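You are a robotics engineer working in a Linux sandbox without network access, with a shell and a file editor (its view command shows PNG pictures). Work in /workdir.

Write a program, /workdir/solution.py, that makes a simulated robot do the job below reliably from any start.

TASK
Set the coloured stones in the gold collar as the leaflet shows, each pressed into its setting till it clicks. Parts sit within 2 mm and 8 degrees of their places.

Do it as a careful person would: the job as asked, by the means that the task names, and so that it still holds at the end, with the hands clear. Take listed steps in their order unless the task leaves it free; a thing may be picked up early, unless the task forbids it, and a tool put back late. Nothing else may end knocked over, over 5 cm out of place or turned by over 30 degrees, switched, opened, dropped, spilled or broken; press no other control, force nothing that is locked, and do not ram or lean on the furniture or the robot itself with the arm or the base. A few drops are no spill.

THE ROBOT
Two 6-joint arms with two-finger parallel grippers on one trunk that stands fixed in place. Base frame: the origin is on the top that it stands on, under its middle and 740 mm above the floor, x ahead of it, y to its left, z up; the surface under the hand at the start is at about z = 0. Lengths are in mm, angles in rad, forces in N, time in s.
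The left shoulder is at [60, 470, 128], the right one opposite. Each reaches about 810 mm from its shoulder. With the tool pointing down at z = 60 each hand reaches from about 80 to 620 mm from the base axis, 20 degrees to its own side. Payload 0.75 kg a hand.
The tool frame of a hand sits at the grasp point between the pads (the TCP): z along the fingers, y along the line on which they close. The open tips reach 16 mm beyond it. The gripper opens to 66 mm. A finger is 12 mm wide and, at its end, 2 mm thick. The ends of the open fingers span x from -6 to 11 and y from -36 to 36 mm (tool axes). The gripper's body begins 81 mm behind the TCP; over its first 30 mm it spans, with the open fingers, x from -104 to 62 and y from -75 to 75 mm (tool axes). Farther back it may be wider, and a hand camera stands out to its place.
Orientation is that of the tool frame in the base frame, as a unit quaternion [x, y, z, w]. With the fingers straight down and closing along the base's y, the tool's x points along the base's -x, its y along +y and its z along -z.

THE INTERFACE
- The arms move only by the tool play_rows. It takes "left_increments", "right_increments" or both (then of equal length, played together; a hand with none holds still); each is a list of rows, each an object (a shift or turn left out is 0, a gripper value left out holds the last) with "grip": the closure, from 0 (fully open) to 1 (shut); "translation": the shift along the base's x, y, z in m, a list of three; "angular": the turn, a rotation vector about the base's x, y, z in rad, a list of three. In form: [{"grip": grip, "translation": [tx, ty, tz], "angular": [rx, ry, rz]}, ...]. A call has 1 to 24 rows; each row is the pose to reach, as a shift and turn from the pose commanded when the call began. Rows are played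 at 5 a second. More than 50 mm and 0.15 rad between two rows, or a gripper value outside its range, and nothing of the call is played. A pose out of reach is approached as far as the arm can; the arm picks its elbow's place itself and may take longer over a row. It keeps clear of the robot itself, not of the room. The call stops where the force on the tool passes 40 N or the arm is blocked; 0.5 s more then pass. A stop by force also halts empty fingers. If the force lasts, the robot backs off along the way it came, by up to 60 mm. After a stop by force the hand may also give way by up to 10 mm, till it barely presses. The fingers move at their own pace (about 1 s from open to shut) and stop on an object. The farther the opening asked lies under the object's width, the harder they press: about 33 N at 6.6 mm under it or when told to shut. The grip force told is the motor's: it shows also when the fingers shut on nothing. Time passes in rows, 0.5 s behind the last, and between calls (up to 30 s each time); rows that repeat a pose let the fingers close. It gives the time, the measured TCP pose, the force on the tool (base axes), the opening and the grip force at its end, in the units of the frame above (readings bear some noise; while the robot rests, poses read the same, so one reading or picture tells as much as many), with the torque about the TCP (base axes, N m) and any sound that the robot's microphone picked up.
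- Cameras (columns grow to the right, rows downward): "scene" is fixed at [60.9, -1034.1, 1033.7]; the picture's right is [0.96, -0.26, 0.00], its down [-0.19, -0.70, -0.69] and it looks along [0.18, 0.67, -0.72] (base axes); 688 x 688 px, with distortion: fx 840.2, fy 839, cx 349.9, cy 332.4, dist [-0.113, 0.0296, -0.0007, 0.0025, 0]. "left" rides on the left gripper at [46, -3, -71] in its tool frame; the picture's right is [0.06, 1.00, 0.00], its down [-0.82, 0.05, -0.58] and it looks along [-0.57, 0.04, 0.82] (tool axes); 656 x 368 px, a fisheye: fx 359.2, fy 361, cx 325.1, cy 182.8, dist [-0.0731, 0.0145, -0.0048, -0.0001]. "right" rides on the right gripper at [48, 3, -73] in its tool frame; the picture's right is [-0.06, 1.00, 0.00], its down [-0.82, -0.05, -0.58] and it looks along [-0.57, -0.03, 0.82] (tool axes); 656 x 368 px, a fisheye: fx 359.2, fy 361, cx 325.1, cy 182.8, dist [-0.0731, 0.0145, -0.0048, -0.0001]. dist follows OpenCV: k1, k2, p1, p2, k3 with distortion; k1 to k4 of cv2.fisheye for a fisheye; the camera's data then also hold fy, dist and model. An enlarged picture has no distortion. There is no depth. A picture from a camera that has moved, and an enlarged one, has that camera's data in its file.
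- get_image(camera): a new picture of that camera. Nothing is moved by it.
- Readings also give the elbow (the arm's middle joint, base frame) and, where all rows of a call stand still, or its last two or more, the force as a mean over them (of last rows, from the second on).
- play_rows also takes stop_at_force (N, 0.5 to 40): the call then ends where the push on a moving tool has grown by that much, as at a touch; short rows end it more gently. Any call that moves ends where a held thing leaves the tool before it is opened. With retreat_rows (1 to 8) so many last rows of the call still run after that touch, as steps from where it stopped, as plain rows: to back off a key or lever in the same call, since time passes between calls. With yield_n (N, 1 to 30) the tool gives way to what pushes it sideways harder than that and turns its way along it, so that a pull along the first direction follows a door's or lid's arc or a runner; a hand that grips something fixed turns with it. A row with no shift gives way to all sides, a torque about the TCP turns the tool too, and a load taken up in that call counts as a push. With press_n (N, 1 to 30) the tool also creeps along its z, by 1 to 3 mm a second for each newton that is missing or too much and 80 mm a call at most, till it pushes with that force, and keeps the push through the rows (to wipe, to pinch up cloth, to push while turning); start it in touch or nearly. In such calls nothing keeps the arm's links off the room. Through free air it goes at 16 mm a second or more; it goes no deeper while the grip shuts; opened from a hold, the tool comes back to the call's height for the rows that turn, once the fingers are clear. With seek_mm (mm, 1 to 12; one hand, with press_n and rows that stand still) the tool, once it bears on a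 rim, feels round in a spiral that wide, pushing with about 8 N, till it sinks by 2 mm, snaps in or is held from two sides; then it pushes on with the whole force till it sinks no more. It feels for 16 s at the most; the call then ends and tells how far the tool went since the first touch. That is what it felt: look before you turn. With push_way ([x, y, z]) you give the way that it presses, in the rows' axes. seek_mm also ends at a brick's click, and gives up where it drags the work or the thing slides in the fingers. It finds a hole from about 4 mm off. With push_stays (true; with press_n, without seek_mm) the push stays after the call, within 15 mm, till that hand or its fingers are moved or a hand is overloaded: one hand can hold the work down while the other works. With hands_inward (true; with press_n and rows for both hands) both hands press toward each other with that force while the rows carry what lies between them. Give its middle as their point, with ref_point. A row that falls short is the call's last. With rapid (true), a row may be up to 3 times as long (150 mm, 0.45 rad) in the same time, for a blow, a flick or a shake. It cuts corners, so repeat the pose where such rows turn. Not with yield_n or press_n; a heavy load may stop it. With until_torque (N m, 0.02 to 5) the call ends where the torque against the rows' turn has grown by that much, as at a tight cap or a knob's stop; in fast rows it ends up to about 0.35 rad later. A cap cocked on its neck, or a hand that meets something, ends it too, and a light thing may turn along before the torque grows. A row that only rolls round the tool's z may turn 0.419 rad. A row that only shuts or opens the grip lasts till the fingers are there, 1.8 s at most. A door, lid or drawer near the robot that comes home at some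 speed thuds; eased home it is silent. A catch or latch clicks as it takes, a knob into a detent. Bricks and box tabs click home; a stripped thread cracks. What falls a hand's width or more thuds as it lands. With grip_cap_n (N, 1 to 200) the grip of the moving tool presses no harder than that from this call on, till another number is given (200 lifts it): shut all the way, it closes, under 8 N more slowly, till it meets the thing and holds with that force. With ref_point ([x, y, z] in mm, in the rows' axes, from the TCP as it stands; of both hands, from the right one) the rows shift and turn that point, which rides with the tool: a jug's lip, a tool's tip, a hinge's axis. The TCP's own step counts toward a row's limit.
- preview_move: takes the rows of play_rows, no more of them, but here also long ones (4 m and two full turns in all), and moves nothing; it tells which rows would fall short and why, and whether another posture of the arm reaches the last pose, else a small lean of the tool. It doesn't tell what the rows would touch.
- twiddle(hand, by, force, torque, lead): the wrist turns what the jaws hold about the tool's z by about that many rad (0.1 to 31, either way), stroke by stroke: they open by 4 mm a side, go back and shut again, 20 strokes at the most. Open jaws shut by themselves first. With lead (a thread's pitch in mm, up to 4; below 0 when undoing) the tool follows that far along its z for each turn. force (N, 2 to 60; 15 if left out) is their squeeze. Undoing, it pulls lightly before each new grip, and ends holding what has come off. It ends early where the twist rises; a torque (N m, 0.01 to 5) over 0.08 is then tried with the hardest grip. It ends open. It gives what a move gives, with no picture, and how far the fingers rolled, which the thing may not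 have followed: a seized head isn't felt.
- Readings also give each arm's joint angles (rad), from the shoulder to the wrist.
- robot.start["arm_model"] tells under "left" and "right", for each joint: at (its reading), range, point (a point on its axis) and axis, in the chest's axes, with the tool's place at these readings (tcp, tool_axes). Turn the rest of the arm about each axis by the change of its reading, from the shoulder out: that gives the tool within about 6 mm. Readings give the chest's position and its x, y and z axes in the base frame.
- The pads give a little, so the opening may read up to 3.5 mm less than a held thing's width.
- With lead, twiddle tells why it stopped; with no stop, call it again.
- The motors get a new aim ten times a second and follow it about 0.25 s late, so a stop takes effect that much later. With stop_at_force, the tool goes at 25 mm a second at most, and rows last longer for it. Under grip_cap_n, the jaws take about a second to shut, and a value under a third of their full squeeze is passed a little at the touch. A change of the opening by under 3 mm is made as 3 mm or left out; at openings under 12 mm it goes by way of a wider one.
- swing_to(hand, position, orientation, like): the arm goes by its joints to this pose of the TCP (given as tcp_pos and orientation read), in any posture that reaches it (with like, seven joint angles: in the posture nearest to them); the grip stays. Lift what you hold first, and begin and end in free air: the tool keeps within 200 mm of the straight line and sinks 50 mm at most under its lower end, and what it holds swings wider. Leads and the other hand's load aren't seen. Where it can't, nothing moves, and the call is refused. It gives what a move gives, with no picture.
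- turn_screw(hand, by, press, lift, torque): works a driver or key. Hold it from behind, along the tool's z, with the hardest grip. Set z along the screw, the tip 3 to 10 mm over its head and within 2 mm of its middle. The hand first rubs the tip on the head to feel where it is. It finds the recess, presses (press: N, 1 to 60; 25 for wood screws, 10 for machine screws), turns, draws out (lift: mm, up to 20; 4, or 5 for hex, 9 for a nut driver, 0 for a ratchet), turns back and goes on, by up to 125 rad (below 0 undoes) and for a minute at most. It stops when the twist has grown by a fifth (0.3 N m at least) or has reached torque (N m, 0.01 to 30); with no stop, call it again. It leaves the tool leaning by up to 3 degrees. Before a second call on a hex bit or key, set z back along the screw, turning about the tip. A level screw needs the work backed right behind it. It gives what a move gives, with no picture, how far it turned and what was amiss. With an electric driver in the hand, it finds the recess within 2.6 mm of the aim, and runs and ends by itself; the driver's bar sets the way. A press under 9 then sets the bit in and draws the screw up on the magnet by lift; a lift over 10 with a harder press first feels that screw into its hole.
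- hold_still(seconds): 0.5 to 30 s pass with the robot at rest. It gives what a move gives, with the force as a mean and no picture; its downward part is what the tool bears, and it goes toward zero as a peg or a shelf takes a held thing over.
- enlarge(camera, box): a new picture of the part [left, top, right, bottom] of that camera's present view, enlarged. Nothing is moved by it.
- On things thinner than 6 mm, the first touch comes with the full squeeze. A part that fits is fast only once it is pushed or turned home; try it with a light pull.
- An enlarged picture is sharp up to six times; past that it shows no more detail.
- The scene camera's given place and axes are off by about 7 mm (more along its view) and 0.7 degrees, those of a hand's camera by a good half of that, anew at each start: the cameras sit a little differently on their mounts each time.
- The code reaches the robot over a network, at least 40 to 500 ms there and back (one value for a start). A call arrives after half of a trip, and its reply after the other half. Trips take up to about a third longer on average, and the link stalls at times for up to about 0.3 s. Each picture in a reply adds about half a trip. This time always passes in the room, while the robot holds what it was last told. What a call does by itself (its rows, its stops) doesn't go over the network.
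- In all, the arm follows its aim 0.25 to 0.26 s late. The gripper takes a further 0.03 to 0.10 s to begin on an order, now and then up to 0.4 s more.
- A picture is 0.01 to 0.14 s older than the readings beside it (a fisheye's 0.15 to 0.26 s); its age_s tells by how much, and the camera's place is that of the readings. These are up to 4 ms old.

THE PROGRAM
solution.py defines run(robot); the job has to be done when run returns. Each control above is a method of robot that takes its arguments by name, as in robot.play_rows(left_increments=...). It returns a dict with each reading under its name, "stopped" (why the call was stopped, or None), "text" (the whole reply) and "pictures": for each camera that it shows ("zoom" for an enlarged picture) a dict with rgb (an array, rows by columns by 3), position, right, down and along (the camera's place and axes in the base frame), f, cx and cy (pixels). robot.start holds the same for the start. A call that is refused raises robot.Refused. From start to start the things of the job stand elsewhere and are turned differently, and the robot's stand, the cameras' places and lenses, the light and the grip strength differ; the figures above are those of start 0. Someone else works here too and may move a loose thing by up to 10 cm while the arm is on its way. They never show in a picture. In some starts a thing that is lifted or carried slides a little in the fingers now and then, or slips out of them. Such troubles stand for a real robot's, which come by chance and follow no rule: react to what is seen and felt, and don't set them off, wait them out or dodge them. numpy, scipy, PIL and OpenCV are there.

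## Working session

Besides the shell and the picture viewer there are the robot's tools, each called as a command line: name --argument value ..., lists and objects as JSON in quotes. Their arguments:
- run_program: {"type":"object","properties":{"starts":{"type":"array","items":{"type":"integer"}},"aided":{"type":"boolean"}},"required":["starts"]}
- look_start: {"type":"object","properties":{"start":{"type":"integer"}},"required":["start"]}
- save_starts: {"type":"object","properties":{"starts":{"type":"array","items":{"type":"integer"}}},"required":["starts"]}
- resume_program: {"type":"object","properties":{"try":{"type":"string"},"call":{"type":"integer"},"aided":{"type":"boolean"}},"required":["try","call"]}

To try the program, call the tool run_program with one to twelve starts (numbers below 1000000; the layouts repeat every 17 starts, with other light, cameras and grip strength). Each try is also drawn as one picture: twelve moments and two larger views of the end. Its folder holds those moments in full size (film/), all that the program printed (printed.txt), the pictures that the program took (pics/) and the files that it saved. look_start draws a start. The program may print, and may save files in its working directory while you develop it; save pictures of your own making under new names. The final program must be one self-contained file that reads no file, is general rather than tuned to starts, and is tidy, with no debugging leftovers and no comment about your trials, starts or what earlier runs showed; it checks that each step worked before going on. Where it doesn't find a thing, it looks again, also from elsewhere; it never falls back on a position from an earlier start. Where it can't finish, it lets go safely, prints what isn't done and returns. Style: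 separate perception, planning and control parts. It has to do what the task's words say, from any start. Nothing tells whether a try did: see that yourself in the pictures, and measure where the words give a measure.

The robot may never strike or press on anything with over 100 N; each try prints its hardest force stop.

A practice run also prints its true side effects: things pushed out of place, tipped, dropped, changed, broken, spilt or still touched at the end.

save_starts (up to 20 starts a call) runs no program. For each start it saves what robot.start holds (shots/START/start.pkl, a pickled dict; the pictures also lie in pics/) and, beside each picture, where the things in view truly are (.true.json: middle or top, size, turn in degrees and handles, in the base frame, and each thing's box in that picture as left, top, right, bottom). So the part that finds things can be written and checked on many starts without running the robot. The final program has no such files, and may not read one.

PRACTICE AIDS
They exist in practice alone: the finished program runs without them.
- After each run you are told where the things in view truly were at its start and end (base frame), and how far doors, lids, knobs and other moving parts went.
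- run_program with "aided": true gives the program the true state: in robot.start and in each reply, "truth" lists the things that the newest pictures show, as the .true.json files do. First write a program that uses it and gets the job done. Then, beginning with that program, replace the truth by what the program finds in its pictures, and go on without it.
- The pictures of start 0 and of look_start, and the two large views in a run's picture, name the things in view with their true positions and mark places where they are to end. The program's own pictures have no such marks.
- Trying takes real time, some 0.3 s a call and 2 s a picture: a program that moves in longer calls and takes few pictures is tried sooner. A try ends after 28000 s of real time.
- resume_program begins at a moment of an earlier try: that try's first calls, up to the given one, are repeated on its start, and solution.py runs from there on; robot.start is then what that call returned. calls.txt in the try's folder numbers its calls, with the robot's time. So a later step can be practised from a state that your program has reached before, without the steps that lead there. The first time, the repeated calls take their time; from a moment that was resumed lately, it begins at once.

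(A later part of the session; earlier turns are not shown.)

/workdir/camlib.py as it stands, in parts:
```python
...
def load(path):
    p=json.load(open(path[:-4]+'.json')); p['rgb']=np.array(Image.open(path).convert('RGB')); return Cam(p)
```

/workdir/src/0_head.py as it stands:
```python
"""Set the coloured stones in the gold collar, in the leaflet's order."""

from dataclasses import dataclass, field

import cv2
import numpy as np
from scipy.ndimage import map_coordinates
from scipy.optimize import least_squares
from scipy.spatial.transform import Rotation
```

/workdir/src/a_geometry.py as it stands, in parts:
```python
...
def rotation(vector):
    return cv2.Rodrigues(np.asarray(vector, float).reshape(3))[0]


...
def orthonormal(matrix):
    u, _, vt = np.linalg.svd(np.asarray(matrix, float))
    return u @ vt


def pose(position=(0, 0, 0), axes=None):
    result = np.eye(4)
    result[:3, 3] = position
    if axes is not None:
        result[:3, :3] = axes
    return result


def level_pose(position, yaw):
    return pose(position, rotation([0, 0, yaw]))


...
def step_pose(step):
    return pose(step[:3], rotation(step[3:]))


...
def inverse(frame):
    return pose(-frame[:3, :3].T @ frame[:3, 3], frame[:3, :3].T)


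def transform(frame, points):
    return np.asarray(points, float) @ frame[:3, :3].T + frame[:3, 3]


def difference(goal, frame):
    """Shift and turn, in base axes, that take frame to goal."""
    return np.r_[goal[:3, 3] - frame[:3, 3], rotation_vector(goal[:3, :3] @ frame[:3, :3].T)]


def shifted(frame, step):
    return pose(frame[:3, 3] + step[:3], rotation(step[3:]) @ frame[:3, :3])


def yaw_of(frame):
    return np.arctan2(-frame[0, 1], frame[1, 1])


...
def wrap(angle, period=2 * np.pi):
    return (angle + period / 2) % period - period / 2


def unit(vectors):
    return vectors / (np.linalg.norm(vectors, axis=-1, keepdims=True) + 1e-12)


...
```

```bash
cd /workdir; cat > src/b_things.py <<'EOF'
# ---------------------------------------------------------------------------
# The things of the job
# ---------------------------------------------------------------------------

STONE_HEIGHT = 12.0
STONE_WALL = 7.25
BEZEL_HEIGHT = 4.0
NECK_RADIUS = 60.0
TRAY_FLOOR = 4.0
BOARD_TOP = 18.0
COLLAR_TOP = 20.0
MAST_RADIUS = 45.0


@dataclass(frozen=True)
class Shape:
    """A superellipse, long along its x; symmetry is the turn that maps it onto itself."""
    name: str
    half_length: float
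    half_width: float
    power: float
    symmetry: float

    def outline(self, count, grow=0.0):
        angle = (np.arange(count) + 0.5) * 2 * np.pi / count
        c, s = np.cos(angle), np.sin(angle)
        radius = (np.abs(c / (self.half_length + grow)) ** self.power
                  + np.abs(s / (self.half_width + grow)) ** self.power) ** (-1 / self.power)
        return np.c_[radius * c, radius * s]

    @cached_property
    def body(self):
        """Points on a stone of this shape: a straight wall under a dome, foot at z = 0."""
        dome = np.radians([0, 12, 25, 40, 55, 70, 85])
        rings = [(1.0, 0.0)] + [(np.cos(a), STONE_WALL + (STONE_HEIGHT - STONE_WALL) * np.sin(a))
                                for a in dome]
        return np.vstack([np.c_[scale * self.outline(72), np.full(72, z)] for scale, z in rings])


ROUND = Shape("round", 8.0, 8.0, 2.0, 0.0)
SQUARE = Shape("square", 8.0, 8.0, 4.5, np.pi / 2)
OVAL = Shape("oval", 12.5, 9.0, 2.0, np.pi)

# The leaflet's steps: colour, shape, distance from the neck's middle, angles from the bib's middle.
LEAFLET = (
    ("white", ROUND, 75.0, (-66, 66)),
    ("green", SQUARE, 75.0, (-44, 44)),
    ("yellow", ROUND, 75.0, (-22, 22)),
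    ("red", SQUARE, 75.0, (0,)),
    ("blue", OVAL, 104.0, (-55, 55)),
    ("teal", OVAL, 104.0, (-33, 33)),
    ("red", OVAL, 104.0, (-11, 11)),
)


def collar_point(radius, angle):
    """The collar's frame: origin in the neck's middle at plate height, the bib toward -x."""
    return np.stack([-radius * np.cos(angle), radius * np.sin(angle), 0 * angle], axis=-1)


def collar_radius(angle):
    """Distance of the plate's outer edge from the neck's middle."""
    degrees = np.abs(np.degrees(angle))
    scallops = 122 - 2 * np.cos(2 * np.pi * degrees / 22)
    taper = np.interp(degrees, [60, 66, 69, 72, 75, 78, 81, 90],
                      [121.7, 114.5, 109.46, 103.27, 96.7, 90.14, 83.94, 68])
    return np.where(degrees < 60, scallops, taper)


@dataclass(eq=False)
class Stone:
    colour: str
    shape: Shape
    frame: np.ndarray
    misfit: float = 0.0

    @property
    def place(self):
        return transform(self.frame, [0, 0, STONE_HEIGHT / 2])

    @property
    def kind(self):
        return self.colour, self.shape


@dataclass(eq=False)
class Setting:
    colour: str
    shape: Shape
    radius: float
    angle: float
    filled: bool = False
    clicked: bool = False

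    @property
    def kind(self):
        return self.colour, self.shape

    @property
    def local(self):
        """The seated stone's frame in the collar's frame."""
        return level_pose(collar_point(self.radius, np.float64(self.angle)), -self.angle)

    def __str__(self):
        return f"{self.colour} {self.shape.name} stone at {np.degrees(self.angle):+.0f} degrees"
EOF
sed -i 's/^from dataclasses import dataclass, field/from dataclasses import dataclass\nfrom functools import cached_property/' src/0_head.py
cat > src/c_perception.py <<'EOF'
# ---------------------------------------------------------------------------
# Perception
# ---------------------------------------------------------------------------

class View:
    """A picture with its lens. given is the camera's pose as the robot tells it."""

    def __init__(self, picture):
        self.rgb = np.asarray(picture["rgb"])[..., :3].astype(np.float32)
        axes = np.array([picture["right"], picture["down"], picture["along"]]).T
        self.given = pose(picture["position"], orthonormal(axes))
        self.camera = self.given
        self.focal = np.array([picture["f"], picture.get("fy", picture["f"])], float)
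        self.centre = np.array([picture["cx"], picture["cy"]], float)
        self.size = np.array(self.rgb.shape[1::-1])
        self.model = picture.get("model")
        self.dist = np.asarray(picture.get("dist", []), float)

    def project(self, points):
        """Pixels of points that are given in the camera's frame."""
        flat = points[..., :2] / np.maximum(points[..., 2:], 1e-3)
        if self.model == "fisheye":
            radius = np.linalg.norm(flat, axis=-1, keepdims=True) + 1e-12
            angle = np.arctan(radius)
            bend = 1 + sum(k * angle ** (2 * i + 2) for i, k in enumerate(self.dist[:4]))
            flat = flat * angle * bend / radius
        elif self.dist.any():
            k1, k2, p1, p2, k3 = self.dist
            x, y = flat[..., 0], flat[..., 1]
            r2 = np.minimum(x * x + y * y, 1.5)
            bend = 1 + k1 * r2 + k2 * r2 ** 2 + k3 * r2 ** 3
            flat = np.stack([x * bend + 2 * p1 * x * y + p2 * (r2 + 2 * x * x),
                             y * bend + p1 * (r2 + 2 * y * y) + 2 * p2 * x * y], axis=-1)
        return flat * self.focal + self.centre

    def pixels(self, points):
        """Pixels of points that are given in the base frame."""
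        return self.project(transform(inverse(self.camera), points))

    def on_plane(self, pixel, height):
        """The point at this height that a pixel of an undistorted picture shows."""
        ray = self.camera[:3, :3] @ np.r_[(pixel - self.centre) / self.focal, 1]
        return self.camera[:3, 3] + ray * (height - self.camera[2, 3]) / min(ray[2], -1e-3)

    def shows(self, pixels, margin=3):
        return ((pixels > margin) & (pixels < self.size - 1 - margin)).all(axis=-1)

    def from_above(self, middle, half_size, height, step):
        """The plane at this height as a map (rows along x, columns along y), and its points."""
        span = np.arange(-half_size, half_size + step / 2, step)
        x, y = np.meshgrid(middle[0] + span, middle[1] + span, indexing="ij")
        points = np.stack([x, y, np.full_like(x, height)], axis=-1)
        pixels = np.clip(self.pixels(points), -10, 5000).astype(np.float32)
        return cv2.remap(self.rgb, pixels[..., 0], pixels[..., 1], cv2.INTER_LINEAR), points


def smooth(image, sigma=0.8):
    return cv2.GaussianBlur(np.ascontiguousarray(image, np.float32), (0, 0), sigma)


def sample(image, pixels):
    return map_coordinates(image, [pixels[..., 1], pixels[..., 0]], order=1, mode="nearest")


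def image_normals(view, to_camera, points, tangents, outward):
    """Unit normals, in the picture, of edges with these tangents."""
    pixels = view.project(transform(to_camera, points))
    along = unit(view.project(transform(to_camera, points + 0.1 * tangents)) - pixels)
    normals = np.c_[-along[:, 1], along[:, 0]]
    beside = view.project(transform(to_camera, points + 0.1 * outward)) - pixels
    return normals * np.sign((beside * normals).sum(axis=1, keepdims=True))


def falling_edges(image, pixels, normals, width, least):
    """Where the image falls most steeply along each normal, and whether that is a clear edge."""
    offsets = np.arange(-width - 1, width + 1.01, 0.5)
    profiles = sample(image, pixels[:, None] + normals[:, None] * offsets[None, :, None])
    slope = -2 * np.gradient(profiles, axis=1)
    peak = np.clip(slope.argmax(axis=1), 1, len(offsets) - 2)
    before, at, after = (slope[np.arange(len(peak)), peak + i] for i in (-1, 0, 1))
    offset = offsets[peak] + 0.25 * (before - after) / np.minimum(before - 2 * at + after, -1e-6)
    clear = (at > least) & (np.abs(offset) < width)
    return pixels + normals * np.where(clear, offset, 0)[:, None], clear


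@dataclass
class Fit:
    frame: np.ndarray
    matched: int
    share: float
    covariance: np.ndarray


def fit_frame(view, start, spread, measure, widths, expected=None, pivot=(0, 0, 0)):
    """Fit a thing's frame to its edges in a picture.

    measure(to_camera, width) gives points on the thing's edges, their normals in the picture, the
    pixels at which the edges were found and which of them are clear. spread tells how far the
    frame may lie from expected: shifts of the pivot and turns about it, in base axes.
    """
    frame = start
    expected = start if expected is None else expected
    to_view = inverse(view.camera)
    at_pivot = pose(pivot)
    prior = np.diag(np.asarray(spread, float) ** -2.0)
    for width in widths:
        points, normals, found, clear = measure(to_view @ frame, width)
        total = len(points)
        points, normals, found = points[clear], normals[clear], found[clear]
        scale = max(width / 5, 0.5)
        for _ in range(5):
            placed = transform(frame, points)
            seen = transform(to_view, placed)
            error = ((view.project(seen) - found) * normals).sum(axis=1)
            gain = normals * view.focal / seen[:, 2:]
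            by_shift = np.c_[gain, -(gain * seen[:, :2]).sum(axis=1) / seen[:, 2]] @ to_view[:3, :3]
            jacobian = np.c_[by_shift, np.cross(placed - transform(frame, pivot), by_shift)]
            weight = 1 / (1 + (error / scale) ** 2) ** 2 / (2 * scale) ** 2
            information = jacobian.T @ (jacobian * weight[:, None]) + prior
            pull = prior @ difference(expected @ at_pivot, frame @ at_pivot)
            step = np.linalg.solve(information, pull - jacobian.T @ (weight * error))
            frame = shifted(frame @ at_pivot, step) @ inverse(at_pivot)
    matched = int((np.abs(error) < max(1.0, widths[-1] / 2.5)).sum())
    return Fit(frame, matched, matched / max(total, 1), np.linalg.inv(information))


# --- Fingers (the grip frame has the tool's axes and lies midway between the fingers' ends) ---

TIP_IN_TOOL = np.array([9.0, 0.0, 16.0])


def finger_corners(opening, side, length):
    """Corners of a finger's outline as its hand's camera sees it, from the back round the end."""
    near = np.array([5.05, side * (opening + 0.25) / 2, 0])
    outer, far = near + [0, side * 1.45, 0], near - [10.1, 0, 0]
    return np.array([outer + length * np.array([0.203, side * 0.416, -1]), outer, near, far,
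                     far + length * np.array([-0.173, 0, -1])])


def finger_mask(view, grip, opening):
    """The pixels that the fingers cover, with a margin."""
    mask = np.zeros(view.rgb.shape[:2], np.uint8)
    to_camera = inverse(view.camera) @ grip
    for side in (-1, 1):
        corners = finger_corners(opening, side, 60)
        closing = [corners[-1] + [0, side * 150, 0], corners[0] + [0, side * 150, 0]]
        outline = view.project(transform(to_camera, np.vstack([corners, closing])))
        cv2.fillPoly(mask, [np.clip(outline, -20000, 20000).astype(np.int32)], 1)
    size = 2 * int(0.008 * view.focal[0]) + 3
    return cv2.dilate(mask, np.ones((size, size), np.uint8))


def fit_fingers(view, grip, opening):
    """Find the grip frame near grip by the dark fingers' outlines."""
    points, tangents = [], []
    for side in (-1, 1):
        corners = finger_corners(opening, side, 22)
        for a, b, count in zip(corners, corners[1:], (24, 2, 16, 24)):
            points.append(a + (b - a) * np.linspace(0, 1, count + 2)[1:-1, None])
            tangents.append(np.tile(side * unit(b - a), (count, 1)))
    points, tangents = np.vstack(points), np.vstack(tangents)
    darkness = -np.log(smooth(view.rgb.max(axis=2)) + 30)

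    def outline(to_camera):
        pixels = view.project(transform(to_camera, points))
        along = unit(view.project(transform(to_camera, points + 0.1 * tangents)) - pixels)
        return pixels, np.c_[-along[:, 1], along[:, 0]]

    def measure(to_camera, width):
        pixels, normals = outline(to_camera)
        found, clear = falling_edges(darkness, pixels, normals, width, 0.04)
        return points, normals, found, clear & view.shows(pixels)

    pixels, normals = outline(inverse(view.camera) @ grip)
    reach = np.arange(-0.14, 0.14, 0.005) * view.focal[0]
    shifts = np.stack(np.meshgrid(reach, reach), axis=-1).reshape(-1, 1, 2)
    contrast = (sample(darkness, pixels + shifts - 8 * normals)
                - sample(darkness, pixels + shifts + 8 * normals))
    shift = shifts[np.clip(contrast, -0.3, 0.3).mean(axis=1).argmax(), 0]
    depth = (inverse(view.camera) @ grip)[2, 3]
    start = pose(view.camera[:3, :3] @ np.r_[shift * depth / view.focal, 0]) @ grip
    return fit_frame(view, start, [6, 6, 6, 0.003, 0.003, 0.007], measure, (20, 12, 6, 3, 3), grip)


# --- Collar ---

def goldness(rgb):
    red, green, blue = np.moveaxis(rgb, -1, 0)
    return np.clip(7 * ((np.minimum(red, 1.35 * green) - blue) / (rgb.sum(axis=-1) + 40) - 0.08), 0, 1)


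def find_collar(view, middle, reach, yaws, glare=0.0):
    """The collar's rough frame, by matching its shape on a map of the view, and the match (0 to 1).

    glare is how much washed-out pixels count as gold.
    """
    step, half = 2.0, 140.0
    top, points = view.from_above(middle, reach + half, COLLAR_TOP, step)
    gold = np.maximum(goldness(top), glare * (top.min(axis=2) > 200)).astype(np.float32)
    span = np.arange(-half, half + 1, step)
    x, y = np.meshgrid(span, span, indexing="ij")
    radius = np.hypot(x, y)
    best = (-1.0, None)
    for yaw in yaws:
        angle = wrap(np.arctan2(y, -x) + yaw)
        edge = collar_radius(angle)
        plate = (np.abs(angle) < 1.45) & (radius > NECK_RADIUS) & (radius < edge)
        around = (np.abs(angle) < 1.45) & (radius > NECK_RADIUS - 25) & (radius < edge + 14) & ~plate
        template = (plate / plate.sum() - around / around.sum()).astype(np.float32)
        _, score, _, (column, row) = cv2.minMaxLoc(cv2.matchTemplate(gold, template, cv2.TM_CCORR))
        if score > best[0]:
            best = (score, level_pose(points[row + len(span) // 2, column + len(span) // 2], yaw))
    return best[1], best[0]


def plate_edges():
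    """Points, tangents and outward directions along the plate's outer and inner edge."""
    half = np.r_[np.arange(0.3, 59, 0.6), np.arange(67, 80, 0.5)]
    outer, inner = np.radians(np.r_[-half, half]), np.radians(np.arange(-80, 80.1, 1.2))
    rim, neck = collar_point(collar_radius(outer), outer), collar_point(NECK_RADIUS, inner)
    ahead = np.vstack([collar_point(collar_radius(outer + 1e-3), outer + 1e-3),
                       collar_point(NECK_RADIUS, inner + 1e-3)])
    points = np.vstack([rim, neck])
    return points, unit(ahead - points), unit(np.vstack([rim, -neck]))


def bezel_edges(settings):
    """Points, tangents and inward directions along the top of the bezels' chamfers."""
    parts = [(np.zeros((0, 3)),) * 3]
    for setting in settings:
        ring = setting.shape.outline(36, 0.95 if setting.shape is SQUARE else 1.1)
        points = transform(setting.local, np.c_[ring, np.full(len(ring), BEZEL_HEIGHT)])
        parts.append((points, unit(np.roll(points, 1, axis=0) - np.roll(points, -1, axis=0)),
                      unit(points.mean(axis=0) - points)))
    return [np.vstack(part) for part in zip(*parts)]


def cover_stones(mask, view, frames_and_shapes):
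    """Add to a mask the pixels that these stones cover, with a margin."""
    for frame, shape in frames_and_shapes:
        grown = (shape.body - [0, 0, 6]) * 1.2 + [0, 0, 6]
        pixels = np.clip(view.pixels(transform(frame, grown)), -20000, 20000)
        cv2.fillConvexPoly(mask, cv2.convexHull(pixels.astype(np.int32)), 1)


def fit_collar(view, start, spread, widths, hidden, empty_settings, pivot, expected=None):
    """Fit the collar's frame to the plate's outline and, once close, to the empty bezels."""
    plate = smooth(2 * view.rgb[..., 0] - view.rgb[..., 2], 0.7)
    shade = smooth(np.log(view.rgb[..., 1] + 10), 0.6)
    outline, bezels = plate_edges(), bezel_edges(empty_settings)

    def measure(to_camera, width):
        groups = [(outline, plate, 7.0, 0.45)] + [(bezels, shade, 0.04, 0.0)] * (width <= 4)
        parts = []
        for (points, tangents, outward), image, least, bloom in groups:
            normals = image_normals(view, to_camera, points, tangents, outward)
            pixels = view.project(transform(to_camera, points))
            usable = view.shows(pixels) & (sample(hidden, pixels) == 0)
            pixels, normals = pixels[usable], normals[usable]
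            found, clear = falling_edges(image, pixels, normals, width, least)
            clear &= sample(hidden, found) == 0
            parts.append((points[usable], normals, found - bloom * normals, clear))
        return [np.concatenate(part) for part in zip(*parts)]

    return fit_frame(view, start, spread, measure, widths, expected, pivot)


# --- Stones ---

HUES = {"red": (0, 16), "yellow": (49, 13), "green": (112, 32), "teal": (178, 20), "blue": (226, 22)}
TINTS = {"red": (1, -0.6, -0.4), "yellow": (0.5, 0.5, -1), "green": (-0.4, 1, -0.6),
         "teal": (-1, 0.5, 0.5), "blue": (-0.7, -0.3, 1), "white": (0.1, 0.1, 0.8)}


def colour_masks(rgb, stone_size):
    """For each colour the pixels that have it; stone_size is a stone's width in pixels."""
    hue, saturation, value = np.moveaxis(cv2.cvtColor(smooth(rgb) / 255, cv2.COLOR_RGB2HSV), -1, 0)
    masks = {colour: (np.abs(wrap(hue - middle, 360)) < spread) & (saturation > 0.48) & (value > 0.16)
             for colour, (middle, spread) in HUES.items()}
    size = 2 * int(stone_size) + 1
    ground = cv2.morphologyEx(value, cv2.MORPH_OPEN, np.ones((size, size), np.uint8))
    masks["white"] = (saturation < 0.25) & (value > 1.45 * ground + 0.03)
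    return masks


def blobs(mask, stone_size):
    """Middles and areas of the patches in a mask that are thick enough for a stone."""
    def disc(share):
        size = 2 * max(int(share * stone_size / 2), 1) + 1
        return cv2.getStructuringElement(cv2.MORPH_ELLIPSE, (size, size))

    mask = cv2.morphologyEx(mask.astype(np.uint8), cv2.MORPH_CLOSE, disc(0.15))
    contours, _ = cv2.findContours(mask, cv2.RETR_CCOMP, cv2.CHAIN_APPROX_SIMPLE)
    for contour in contours:
        if cv2.contourArea(contour) < stone_size ** 2:
            cv2.drawContours(mask, [contour], -1, 1, -1)
    mask = cv2.morphologyEx(mask, cv2.MORPH_OPEN, disc(0.4))
    _, _, stats, middles = cv2.connectedComponentsWithStats(mask)
    return list(zip(middles[1:], stats[1:, cv2.CC_STAT_AREA]))


def silhouette(view, to_camera, shape, count=64):
    """Evenly spaced points on a stone's outline in a picture, their pixels and outward normals."""
    pixels = view.project(transform(to_camera, shape.body))
    hull = cv2.convexHull(pixels.astype(np.float32), returnPoints=False)[:, 0]
    hull = np.r_[hull, hull[0]]
    length = np.r_[0, np.cumsum(np.linalg.norm(np.diff(pixels[hull], axis=0), axis=1))]
    stations = np.arange(count) * length[-1] / count
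    points = np.stack([np.interp(stations, length, axis) for axis in shape.body[hull].T], axis=1)
    pixels = view.project(transform(to_camera, points))
    along = unit(np.roll(pixels, 1, axis=0) - np.roll(pixels, -1, axis=0))
    normals = np.c_[-along[:, 1], along[:, 0]]
    return points, pixels, normals * np.sign(((pixels - pixels.mean(axis=0)) * normals).sum())


def tint_image(view, colour):
    return smooth(view.rgb @ np.array(TINTS[colour], np.float32), max(0.8, view.focal[0] / 1500))


def fit_stone(view, tint, shape, start, spread, search, hidden, expected=None):
    """Fit a stone's frame to its outline, which is sought up to search mm from that of start."""
    def measure(to_camera, width):
        points, pixels, normals = silhouette(view, to_camera, shape)
        usable = view.shows(pixels) & (sample(hidden, pixels) == 0)
        found, clear = falling_edges(tint, pixels[usable], normals[usable], width, 2.0)
        return points[usable], normals[usable], found, clear

    per_mm = view.focal[0] / (inverse(view.camera) @ start)[2, 3]
    widths = [max(mm * per_mm, 3.0) for mm in (search, search / 2, search / 4, 0.4, 0.3)]
    return fit_frame(view, start, spread, measure, widths, expected, (0, 0, STONE_HEIGHT / 2))
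EOF
cat > src/d_arm.py <<'EOF'
# ---------------------------------------------------------------------------
# Control
# ---------------------------------------------------------------------------

class Kinematics:
    """An arm's chain of joints, from the robot's model of it."""

    def __init__(self, start, side):
        model = start["arm_model"][side]
        self.used = [i for i, axis in enumerate(model["axis"]) if np.linalg.norm(axis) > 0.5]
        chest = pose(start["chest position"], orthonormal(np.array(start["chest axes"]).T))
        self.home = np.array(model["at"], float)[self.used]
        self.limits = np.array(model["range"], float)[self.used]
        self.points = transform(chest, np.array(model["point"])[self.used])
        self.axes = unit(np.array(model["axis"], float)[self.used]) @ chest[:3, :3].T
        self.tool = chest @ pose(model["tcp"], orthonormal(np.array(model["tool_axes"]).T))

    def forward(self, joints, offset=np.eye(4)):
        """The frame that lies at offset from the tool, and its Jacobian."""
        moved, axes, points = np.eye(4), [], []
        for axis, point, turn in zip(self.axes, self.points, joints - self.home):
            axes.append(moved[:3, :3] @ axis)
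            points.append(transform(moved, point))
            turned = rotation(axis * turn)
            moved = moved @ pose(point - turned @ point, turned)
        frame = moved @ self.tool @ offset
        axes = np.array(axes)
        return frame, np.vstack([np.cross(axes, frame[:3, 3] - points).T, axes.T])


def solve_joints(forward, goal, joints):
    """Joint angles near joints for which forward gives goal, and the distance that remains."""
    weight = np.r_[1, 1, 1, 200, 200, 200]
    for _ in range(60):
        frame, jacobian = forward(joints)
        error, jacobian = weight * difference(goal, frame), weight[:, None] * jacobian
        if np.abs(error).max() < 0.005:
            break
        step = np.linalg.solve(jacobian.T @ jacobian + 4 * np.eye(6), jacobian.T @ error)
        joints = joints + step * min(1, 0.3 / np.abs(step).max())
    return joints, float(np.linalg.norm(error))


class Calibration:
    """How an arm's true grip frame and camera follow from its joint readings.

    The errors are: the joints' zeros (6), the arm's place (3), the camera's turn (3) and shift
    (3) on the hand, and the sag of shoulder and elbow per 100 mm of lever (2).
    """

    SPREAD = np.r_[0.02, 0.02, 0.02, 0.04, 0.04, 0.05, [12] * 3, [0.008] * 3, [5] * 3, 0.002, 0.002]

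    def __init__(self, kinematics, given_camera):
        self.kinematics = kinematics
        self.mount = inverse(kinematics.tool) @ given_camera
        self.grip_in_camera = inverse(self.mount) @ pose(TIP_IN_TOOL)
        self.errors = np.zeros(len(self.SPREAD))
        self.sightings = []

    def joints_of(self, given_camera, near):
        return solve_joints(lambda q: self.kinematics.forward(q, self.mount), given_camera, near)[0]

    def forward(self, joints, offset, errors=None):
        """The true frame that lies at offset from the camera, and its Jacobian."""
        errors = self.errors if errors is None else errors
        levers = self.kinematics.forward(joints)[1][2, 1:3]
        joints = joints + errors[:6] + np.r_[0, -levers / 100 * errors[15:], 0, 0, 0]
        mount = self.mount @ step_pose(np.r_[errors[12:15], errors[9:12]])
        frame, jacobian = self.kinematics.forward(joints, mount @ offset)
        return pose(errors[6:9]) @ frame, jacobian

    def camera(self, joints):
        return self.forward(joints, np.eye(4))[0]

    def add(self, joints, point, seen):
        """Take in that the frame at offset point from the camera truly lay at seen."""
        self.sightings.append((joints, point, seen))
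        noise = np.r_[0.6, 0.6, 0.6, 0.004, 0.004, 0.004]

        def residuals(errors):
            misses = [difference(seen, self.forward(joints, point, errors)[0]) / noise
                      for joints, point, seen in self.sightings]
            return np.concatenate(misses + [errors / self.SPREAD])

        self.errors = least_squares(residuals, self.errors, x_scale=self.SPREAD, loss="soft_l1",
                                    f_scale=3, max_nfev=12).x
EOF
cat > build.sh <<'EOF'
#!/bin/bash
# usage: build.sh [extra dev files]
cd /workdir; out=""
for f in src/*.py "$@"; do out="$out$(cat $f)"$'\n\n\n'; done
printf '%s\n' "$(printf '%s' "$out")" > solution.py
EOF
chmod +x build.sh; ./build.sh
cat > tmp/t2.py <<'EOF'
exec(open('/workdir/solution.py').read())
import pickle,time
np.set_printoptions(suppress=True,linewidth=200,precision=2)
for s in range(17):
    st=pickle.load(open(f'shots/{s}/start.pkl','rb')); v=View(st['pictures']['scene']); t=time.time()
    f,sc=find_collar(v,(300,0),330,np.radians(np.arange(-180,180,6))); 
    f2,sc2=find_collar(v,f[:2,3],10,yaw_of(f)+np.radians(np.arange(-5,6,1))); print(s,f2[:3,3],np.degrees(yaw_of(f2)).round(1),round(sc2,2),round(time.time()-t,1),end=' | ')
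st=pickle.load(open('shots/2/start.pkl','rb')); K=Kinematics(st,'right'); C=Calibration(K,View(st['pictures']['right']).given)
settings=[Setting(c,s,r,np.radians(a)) for c,s,r,A in LEAFLET for a in A]
L=pickle.load(open('runs/004_start2/log.pkl','rb')); collar=level_pose([310,-70,20],0)
print()
for i in (1,3,5,7,9,11,13,15,17,19,21,23,25):
    l=L[i]; v=View(l['pic']); q=C.joints_of(v.given,np.array(l['read']['right_joint angles'])[K.used]); v.camera=C.camera(q)
    grip=v.camera@C.grip_in_camera
    ff=fit_fingers(v,grip,l['read']['right_opening']); 
    if i==1: C.grip_in_camera=inverse(v.camera)@ff.frame; grip=ff.frame
    print(i,'fing',(C.mount@inverse(v.camera)@ff.frame)[:3,3],round(ff.share,2),end=' ')
    if i<5: print(); continue
    hid=finger_mask(v,grip,l['read']['right_opening']); piv=(-85,0,0)
    f,sc=find_collar(v,collar[:2,3],40,np.radians(np.arange(-10,11,2)),0.8)
    fit=fit_collar(v,f,[10,10,10,.06,.06,.06],(20,14,8,4,3,2),hid,settings,piv)
    P=pose(piv); print(round(sc,2),'miss',difference(fit.frame@P,collar@P)*[1,1,1,57,57,57],fit.matched,round(fit.share,2),np.sqrt(np.diag(fit.covariance))*[1,1,1,57,57,57])
    C.add(q,inverse(v.camera)@fit.frame@P,collar@P)
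print(C.errors/C.SPREAD)
for q,p,s in C.sightings: print(difference(s,C.forward(q,p)[0])*[1,1,1,57,57,57])
EOF
time python3 tmp/t2.py
```

```text
0 [ 304. -178.   20.] 1.0 0.71 0.4 | 1 [316. -48.  20.] 1.0 0.9 0.3 | 2 [322. -72.  20.] 1.0 0.86 0.3 | 3 [ 310. -116.   20.] 1.0 0.82 0.3 | 4 [318. -60.  20.] 1.0 0.9 0.3 | 5 [320. -58.  20.] -1.0 0.86 0.3 | 6 [312. -62.  20.] -1.0 0.9 0.3 | 7 [326. -76.  20.] -1.0 0.94 0.3 | 8 [312. -74.  20.] 1.0 0.79 0.3 | 9 [314. -70.  20.] -1.0 0.9 0.4 | 10 [318. -70.  20.] 1.0 0.93 0.4 | 11 [298. -46.  20.] -0.0 0.9 0.3 | 12 [ 312. -192.   20.] -0.0 0.91 0.3 | 13 [308. -70.  20.] 1.0 0.91 0.3 | 14 [302. -66.  20.] -1.0 0.89 0.3 | 15 [310. -56.  20.] 1.0 0.92 0.3 | 16 [324. -72.  20.] -0.0 0.89 0.3 | 
1 fing [-0.62 -4.99 17.79] 0.93 
3 fing [-0.63 -4.99 17.84] 0.87 
5 fing [-0.55 -5.02 17.65] 0.86 0.69 miss [-0.21 11.85 -1.03  3.07  0.6  -2.85] 757 0.99 [0.03 0.04 0.14 0.1  0.21 0.03]
7 fing [-0.64 -5.02 17.79] 0.83 0.77 miss [ 0.39 -0.78  0.13  0.03  0.23 -0.26] 702 0.94 [0.02 0.03 0.09 0.06 0.13 0.02]
9 fing [-0.41 -4.8  17.04] 0.83 0.7 miss [ 0.62 -0.45  0.32 -0.01  0.12 -0.21] 558 0.93 [0.02 0.03 0.05 0.04 0.11 0.02]
11 fing [-0.57 -4.98 17.92] 0.61 0.46 miss [-2.32 -2.2   0.91 -0.06  0.19 -0.17] 427 0.94 [0.03 0.03 0.09 0.09 0.13 0.03]
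13 fing [-0.65 -4.93 17.72] 0.84 0.58 miss [ 1.02  0.18  0.2   0.04  0.16 -0.04] 485 0.92 [0.02 0.03 0.08 0.07 0.13 0.02]
15 fing [-0.6  -4.9  17.76] 0.92 0.66 miss [-0.22  0.16  0.43  0.11  0.09 -0.04] 567 0.81 [0.02 0.03 0.08 0.07 0.11 0.03]
17 fing [-0.58 -5.01 17.66] 0.78 0.68 miss [-0.14 -0.06 -0.05  0.05  0.14 -0.01] 640 0.93 [0.03 0.03 0.06 0.07 0.08 0.03]
19 fing [-0.61 -4.9  17.76] 0.92 0.66 miss [ 0.23  0.28  0.06 -0.01 -0.02 -0.03] 592 0.83 [0.02 0.03 0.08 0.07 0.11 0.03]
21 fing [-0.59 -4.93 17.42] 0.83 0.77 miss [ 0.34 -0.04  0.11 -0.01 -0.08 -0.02] 653 0.93 [0.02 0.03 0.07 0.06 0.15 0.02]
23 fing [-0.65 -5.   17.86] 0.88 0.56 miss [ 0.09 -0.26  0.2   0.02  0.16 -0.05] 493 0.84 [0.03 0.05 0.13 0.09 0.12 0.03]
25 fing [-0.55 -4.97 17.44] 0.84 0.66 miss [ 0.33 -0.03 -0.1  -0.04  0.06 -0.03] 481 0.94 [0.02 0.02 0.05 0.05 0.11 0.02]
[ 0.59  0.3  -0.19 -1.15  1.02 -0.79  0.12  0.14  0.11  0.93  0.3  -0.03  1.03 -0.65 -0.64 -0.23 -0.22]
[ 0.51 -0.22  0.37 -0.01  0.31 -0.09]
[ 0.27 -0.09  0.28  0.    0.07 -0.02]
[0.02 0.   0.08 0.01 0.02 0.  ]
[ 0.06  0.11 -0.31 -0.05 -0.03  0.03]
[-0.16  0.06  0.    0.03 -0.06  0.01]
[ 0.03  0.07 -0.3   0.04  0.02  0.01]
[-0.01  0.05  0.11  0.01 -0.04 -0.01]
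[-0.17 -0.19 -0.04  0.02  0.01  0.01]
[-0.21  0.01 -0.09 -0.01  0.1   0.01]
[-0.04  0.16 -0.18 -0.01 -0.11  0.04]
[-0.27  0.04  0.08  0.03 -0.05  0.03]
real	0m12.626s
user	0m11.531s
sys	0m0.711s
```

```bash
cd /workdir && ls && wc -l src/*.py && cat build.sh && cat src/0_head.py src/a_geometry.py src/b_things.py
```

```text
build.sh
camlib.py
ex1.py
ex2.py
ex3.py
exlib.py
kin.py
mont.py
pics
runs
shots
solution.py
src
start0
tmp
   10 src/0_head.py
   85 src/a_geometry.py
  105 src/b_things.py
  330 src/c_perception.py
   86 src/d_arm.py
  616 total
#!/bin/bash
# usage: build.sh [extra dev files]
cd /workdir; out=""
for f in src/*.py "$@"; do out="$out$(cat $f)"$'\n\n\n'; done
printf '%s\n' "$(printf '%s' "$out")" > solution.py
"""Set the coloured stones in the gold collar, in the leaflet's order."""

from dataclasses import dataclass
from functools import cached_property

import cv2
import numpy as np
from scipy.ndimage import map_coordinates
from scipy.optimize import least_squares
from scipy.spatial.transform import Rotation
# ---------------------------------------------------------------------------
# Geometry (mm, rad; poses are 4 x 4 matrices)
# ---------------------------------------------------------------------------

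DOWN = np.diag([-1.0, 1.0, -1.0])


def rotation(vector):
    return cv2.Rodrigues(np.asarray(vector, float).reshape(3))[0]


def rotation_vector(matrix):
    return Rotation.from_matrix(matrix).as_rotvec()


def orthonormal(matrix):
    u, _, vt = np.linalg.svd(np.asarray(matrix, float))
    return u @ vt


def pose(position=(0, 0, 0), axes=None):
    result = np.eye(4)
    result[:3, 3] = position
    if axes is not None:
        result[:3, :3] = axes
    return result


def level_pose(position, yaw):
    return pose(position, rotation([0, 0, yaw]))


def down_pose(position, yaw):
    """Fingers straight down; at yaw 0 the hand's camera looks along the base's x."""
    return pose(position, rotation([0, 0, yaw]) @ DOWN)


def step_pose(step):
    return pose(step[:3], rotation(step[3:]))


def raised(frame, height):
    return pose([0, 0, height]) @ frame


def inverse(frame):
    return pose(-frame[:3, :3].T @ frame[:3, 3], frame[:3, :3].T)


def transform(frame, points):
    return np.asarray(points, float) @ frame[:3, :3].T + frame[:3, 3]


def difference(goal, frame):
    """Shift and turn, in base axes, that take frame to goal."""
    return np.r_[goal[:3, 3] - frame[:3, 3], rotation_vector(goal[:3, :3] @ frame[:3, :3].T)]


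def shifted(frame, step):
    return pose(frame[:3, 3] + step[:3], rotation(step[3:]) @ frame[:3, :3])


def yaw_of(frame):
    return np.arctan2(-frame[0, 1], frame[1, 1])


def tilt_of(frame):
    return np.arccos(np.clip(frame[2, 2], -1, 1))


def wrap(angle, period=2 * np.pi):
    return (angle + period / 2) % period - period / 2


def unit(vectors):
    return vectors / (np.linalg.norm(vectors, axis=-1, keepdims=True) + 1e-12)


def heading(angle):
    return np.array([np.cos(angle), np.sin(angle)])


def distance(a, b):
    """Distance between two points, seen from above."""
    return float(np.hypot(a[0] - b[0], a[1] - b[1]))
# ---------------------------------------------------------------------------
# The things of the job
# ---------------------------------------------------------------------------

STONE_HEIGHT = 12.0
STONE_WALL = 7.25
BEZEL_HEIGHT = 4.0
NECK_RADIUS = 60.0
TRAY_FLOOR = 4.0
BOARD_TOP = 18.0
COLLAR_TOP = 20.0
MAST_RADIUS = 45.0


@dataclass(frozen=True)
class Shape:
    """A superellipse, long along its x; symmetry is the turn that maps it onto itself."""
    name: str
    half_length: float
    half_width: float
    power: float
    symmetry: float

    def outline(self, count, grow=0.0):
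        angle = (np.arange(count) + 0.5) * 2 * np.pi / count
        c, s = np.cos(angle), np.sin(angle)
        radius = (np.abs(c / (self.half_length + grow)) ** self.power
                  + np.abs(s / (self.half_width + grow)) ** self.power) ** (-1 / self.power)
        return np.c_[radius * c, radius * s]

    @cached_property
    def body(self):
        """Points on a stone of this shape: a straight wall under a dome, foot at z = 0."""
        dome = np.radians([0, 12, 25, 40, 55, 70, 85])
        rings = [(1.0, 0.0)] + [(np.cos(a), STONE_WALL + (STONE_HEIGHT - STONE_WALL) * np.sin(a))
                                for a in dome]
        return np.vstack([np.c_[scale * self.outline(72), np.full(72, z)] for scale, z in rings])


ROUND = Shape("round", 8.0, 8.0, 2.0, 0.0)
SQUARE = Shape("square", 8.0, 8.0, 4.5, np.pi / 2)
OVAL = Shape("oval", 12.5, 9.0, 2.0, np.pi)

# The leaflet's steps: colour, shape, distance from the neck's middle, angles from the bib's middle.
LEAFLET = (
    ("white", ROUND, 75.0, (-66, 66)),
    ("green", SQUARE, 75.0, (-44, 44)),
    ("yellow", ROUND, 75.0, (-22, 22)),
    ("red", SQUARE, 75.0, (0,)),
    ("blue", OVAL, 104.0, (-55, 55)),
    ("teal", OVAL, 104.0, (-33, 33)),
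    ("red", OVAL, 104.0, (-11, 11)),
)


def collar_point(radius, angle):
    """The collar's frame: origin in the neck's middle at plate height, the bib toward -x."""
    return np.stack([-radius * np.cos(angle), radius * np.sin(angle), 0 * angle], axis=-1)


def collar_radius(angle):
    """Distance of the plate's outer edge from the neck's middle."""
    degrees = np.abs(np.degrees(angle))
    scallops = 122 - 2 * np.cos(2 * np.pi * degrees / 22)
    taper = np.interp(degrees, [60, 66, 69, 72, 75, 78, 81, 90],
                      [121.7, 114.5, 109.46, 103.27, 96.7, 90.14, 83.94, 68])
    return np.where(degrees < 60, scallops, taper)


@dataclass(eq=False)
class Stone:
    colour: str
    shape: Shape
    frame: np.ndarray
    misfit: float = 0.0

    @property
    def place(self):
        return transform(self.frame, [0, 0, STONE_HEIGHT / 2])

    @property
    def kind(self):
        return self.colour, self.shape


@dataclass(eq=False)
class Setting:
    colour: str
    shape: Shape
    radius: float
    angle: float
    filled: bool = False
    clicked: bool = False

    @property
    def kind(self):
        return self.colour, self.shape

    @property
    def local(self):
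        """The seated stone's frame in the collar's frame."""
        return level_pose(collar_point(self.radius, np.float64(self.angle)), -self.angle)

    def __str__(self):
        return f"{self.colour} {self.shape.name} stone at {np.degrees(self.angle):+.0f} degrees"
```

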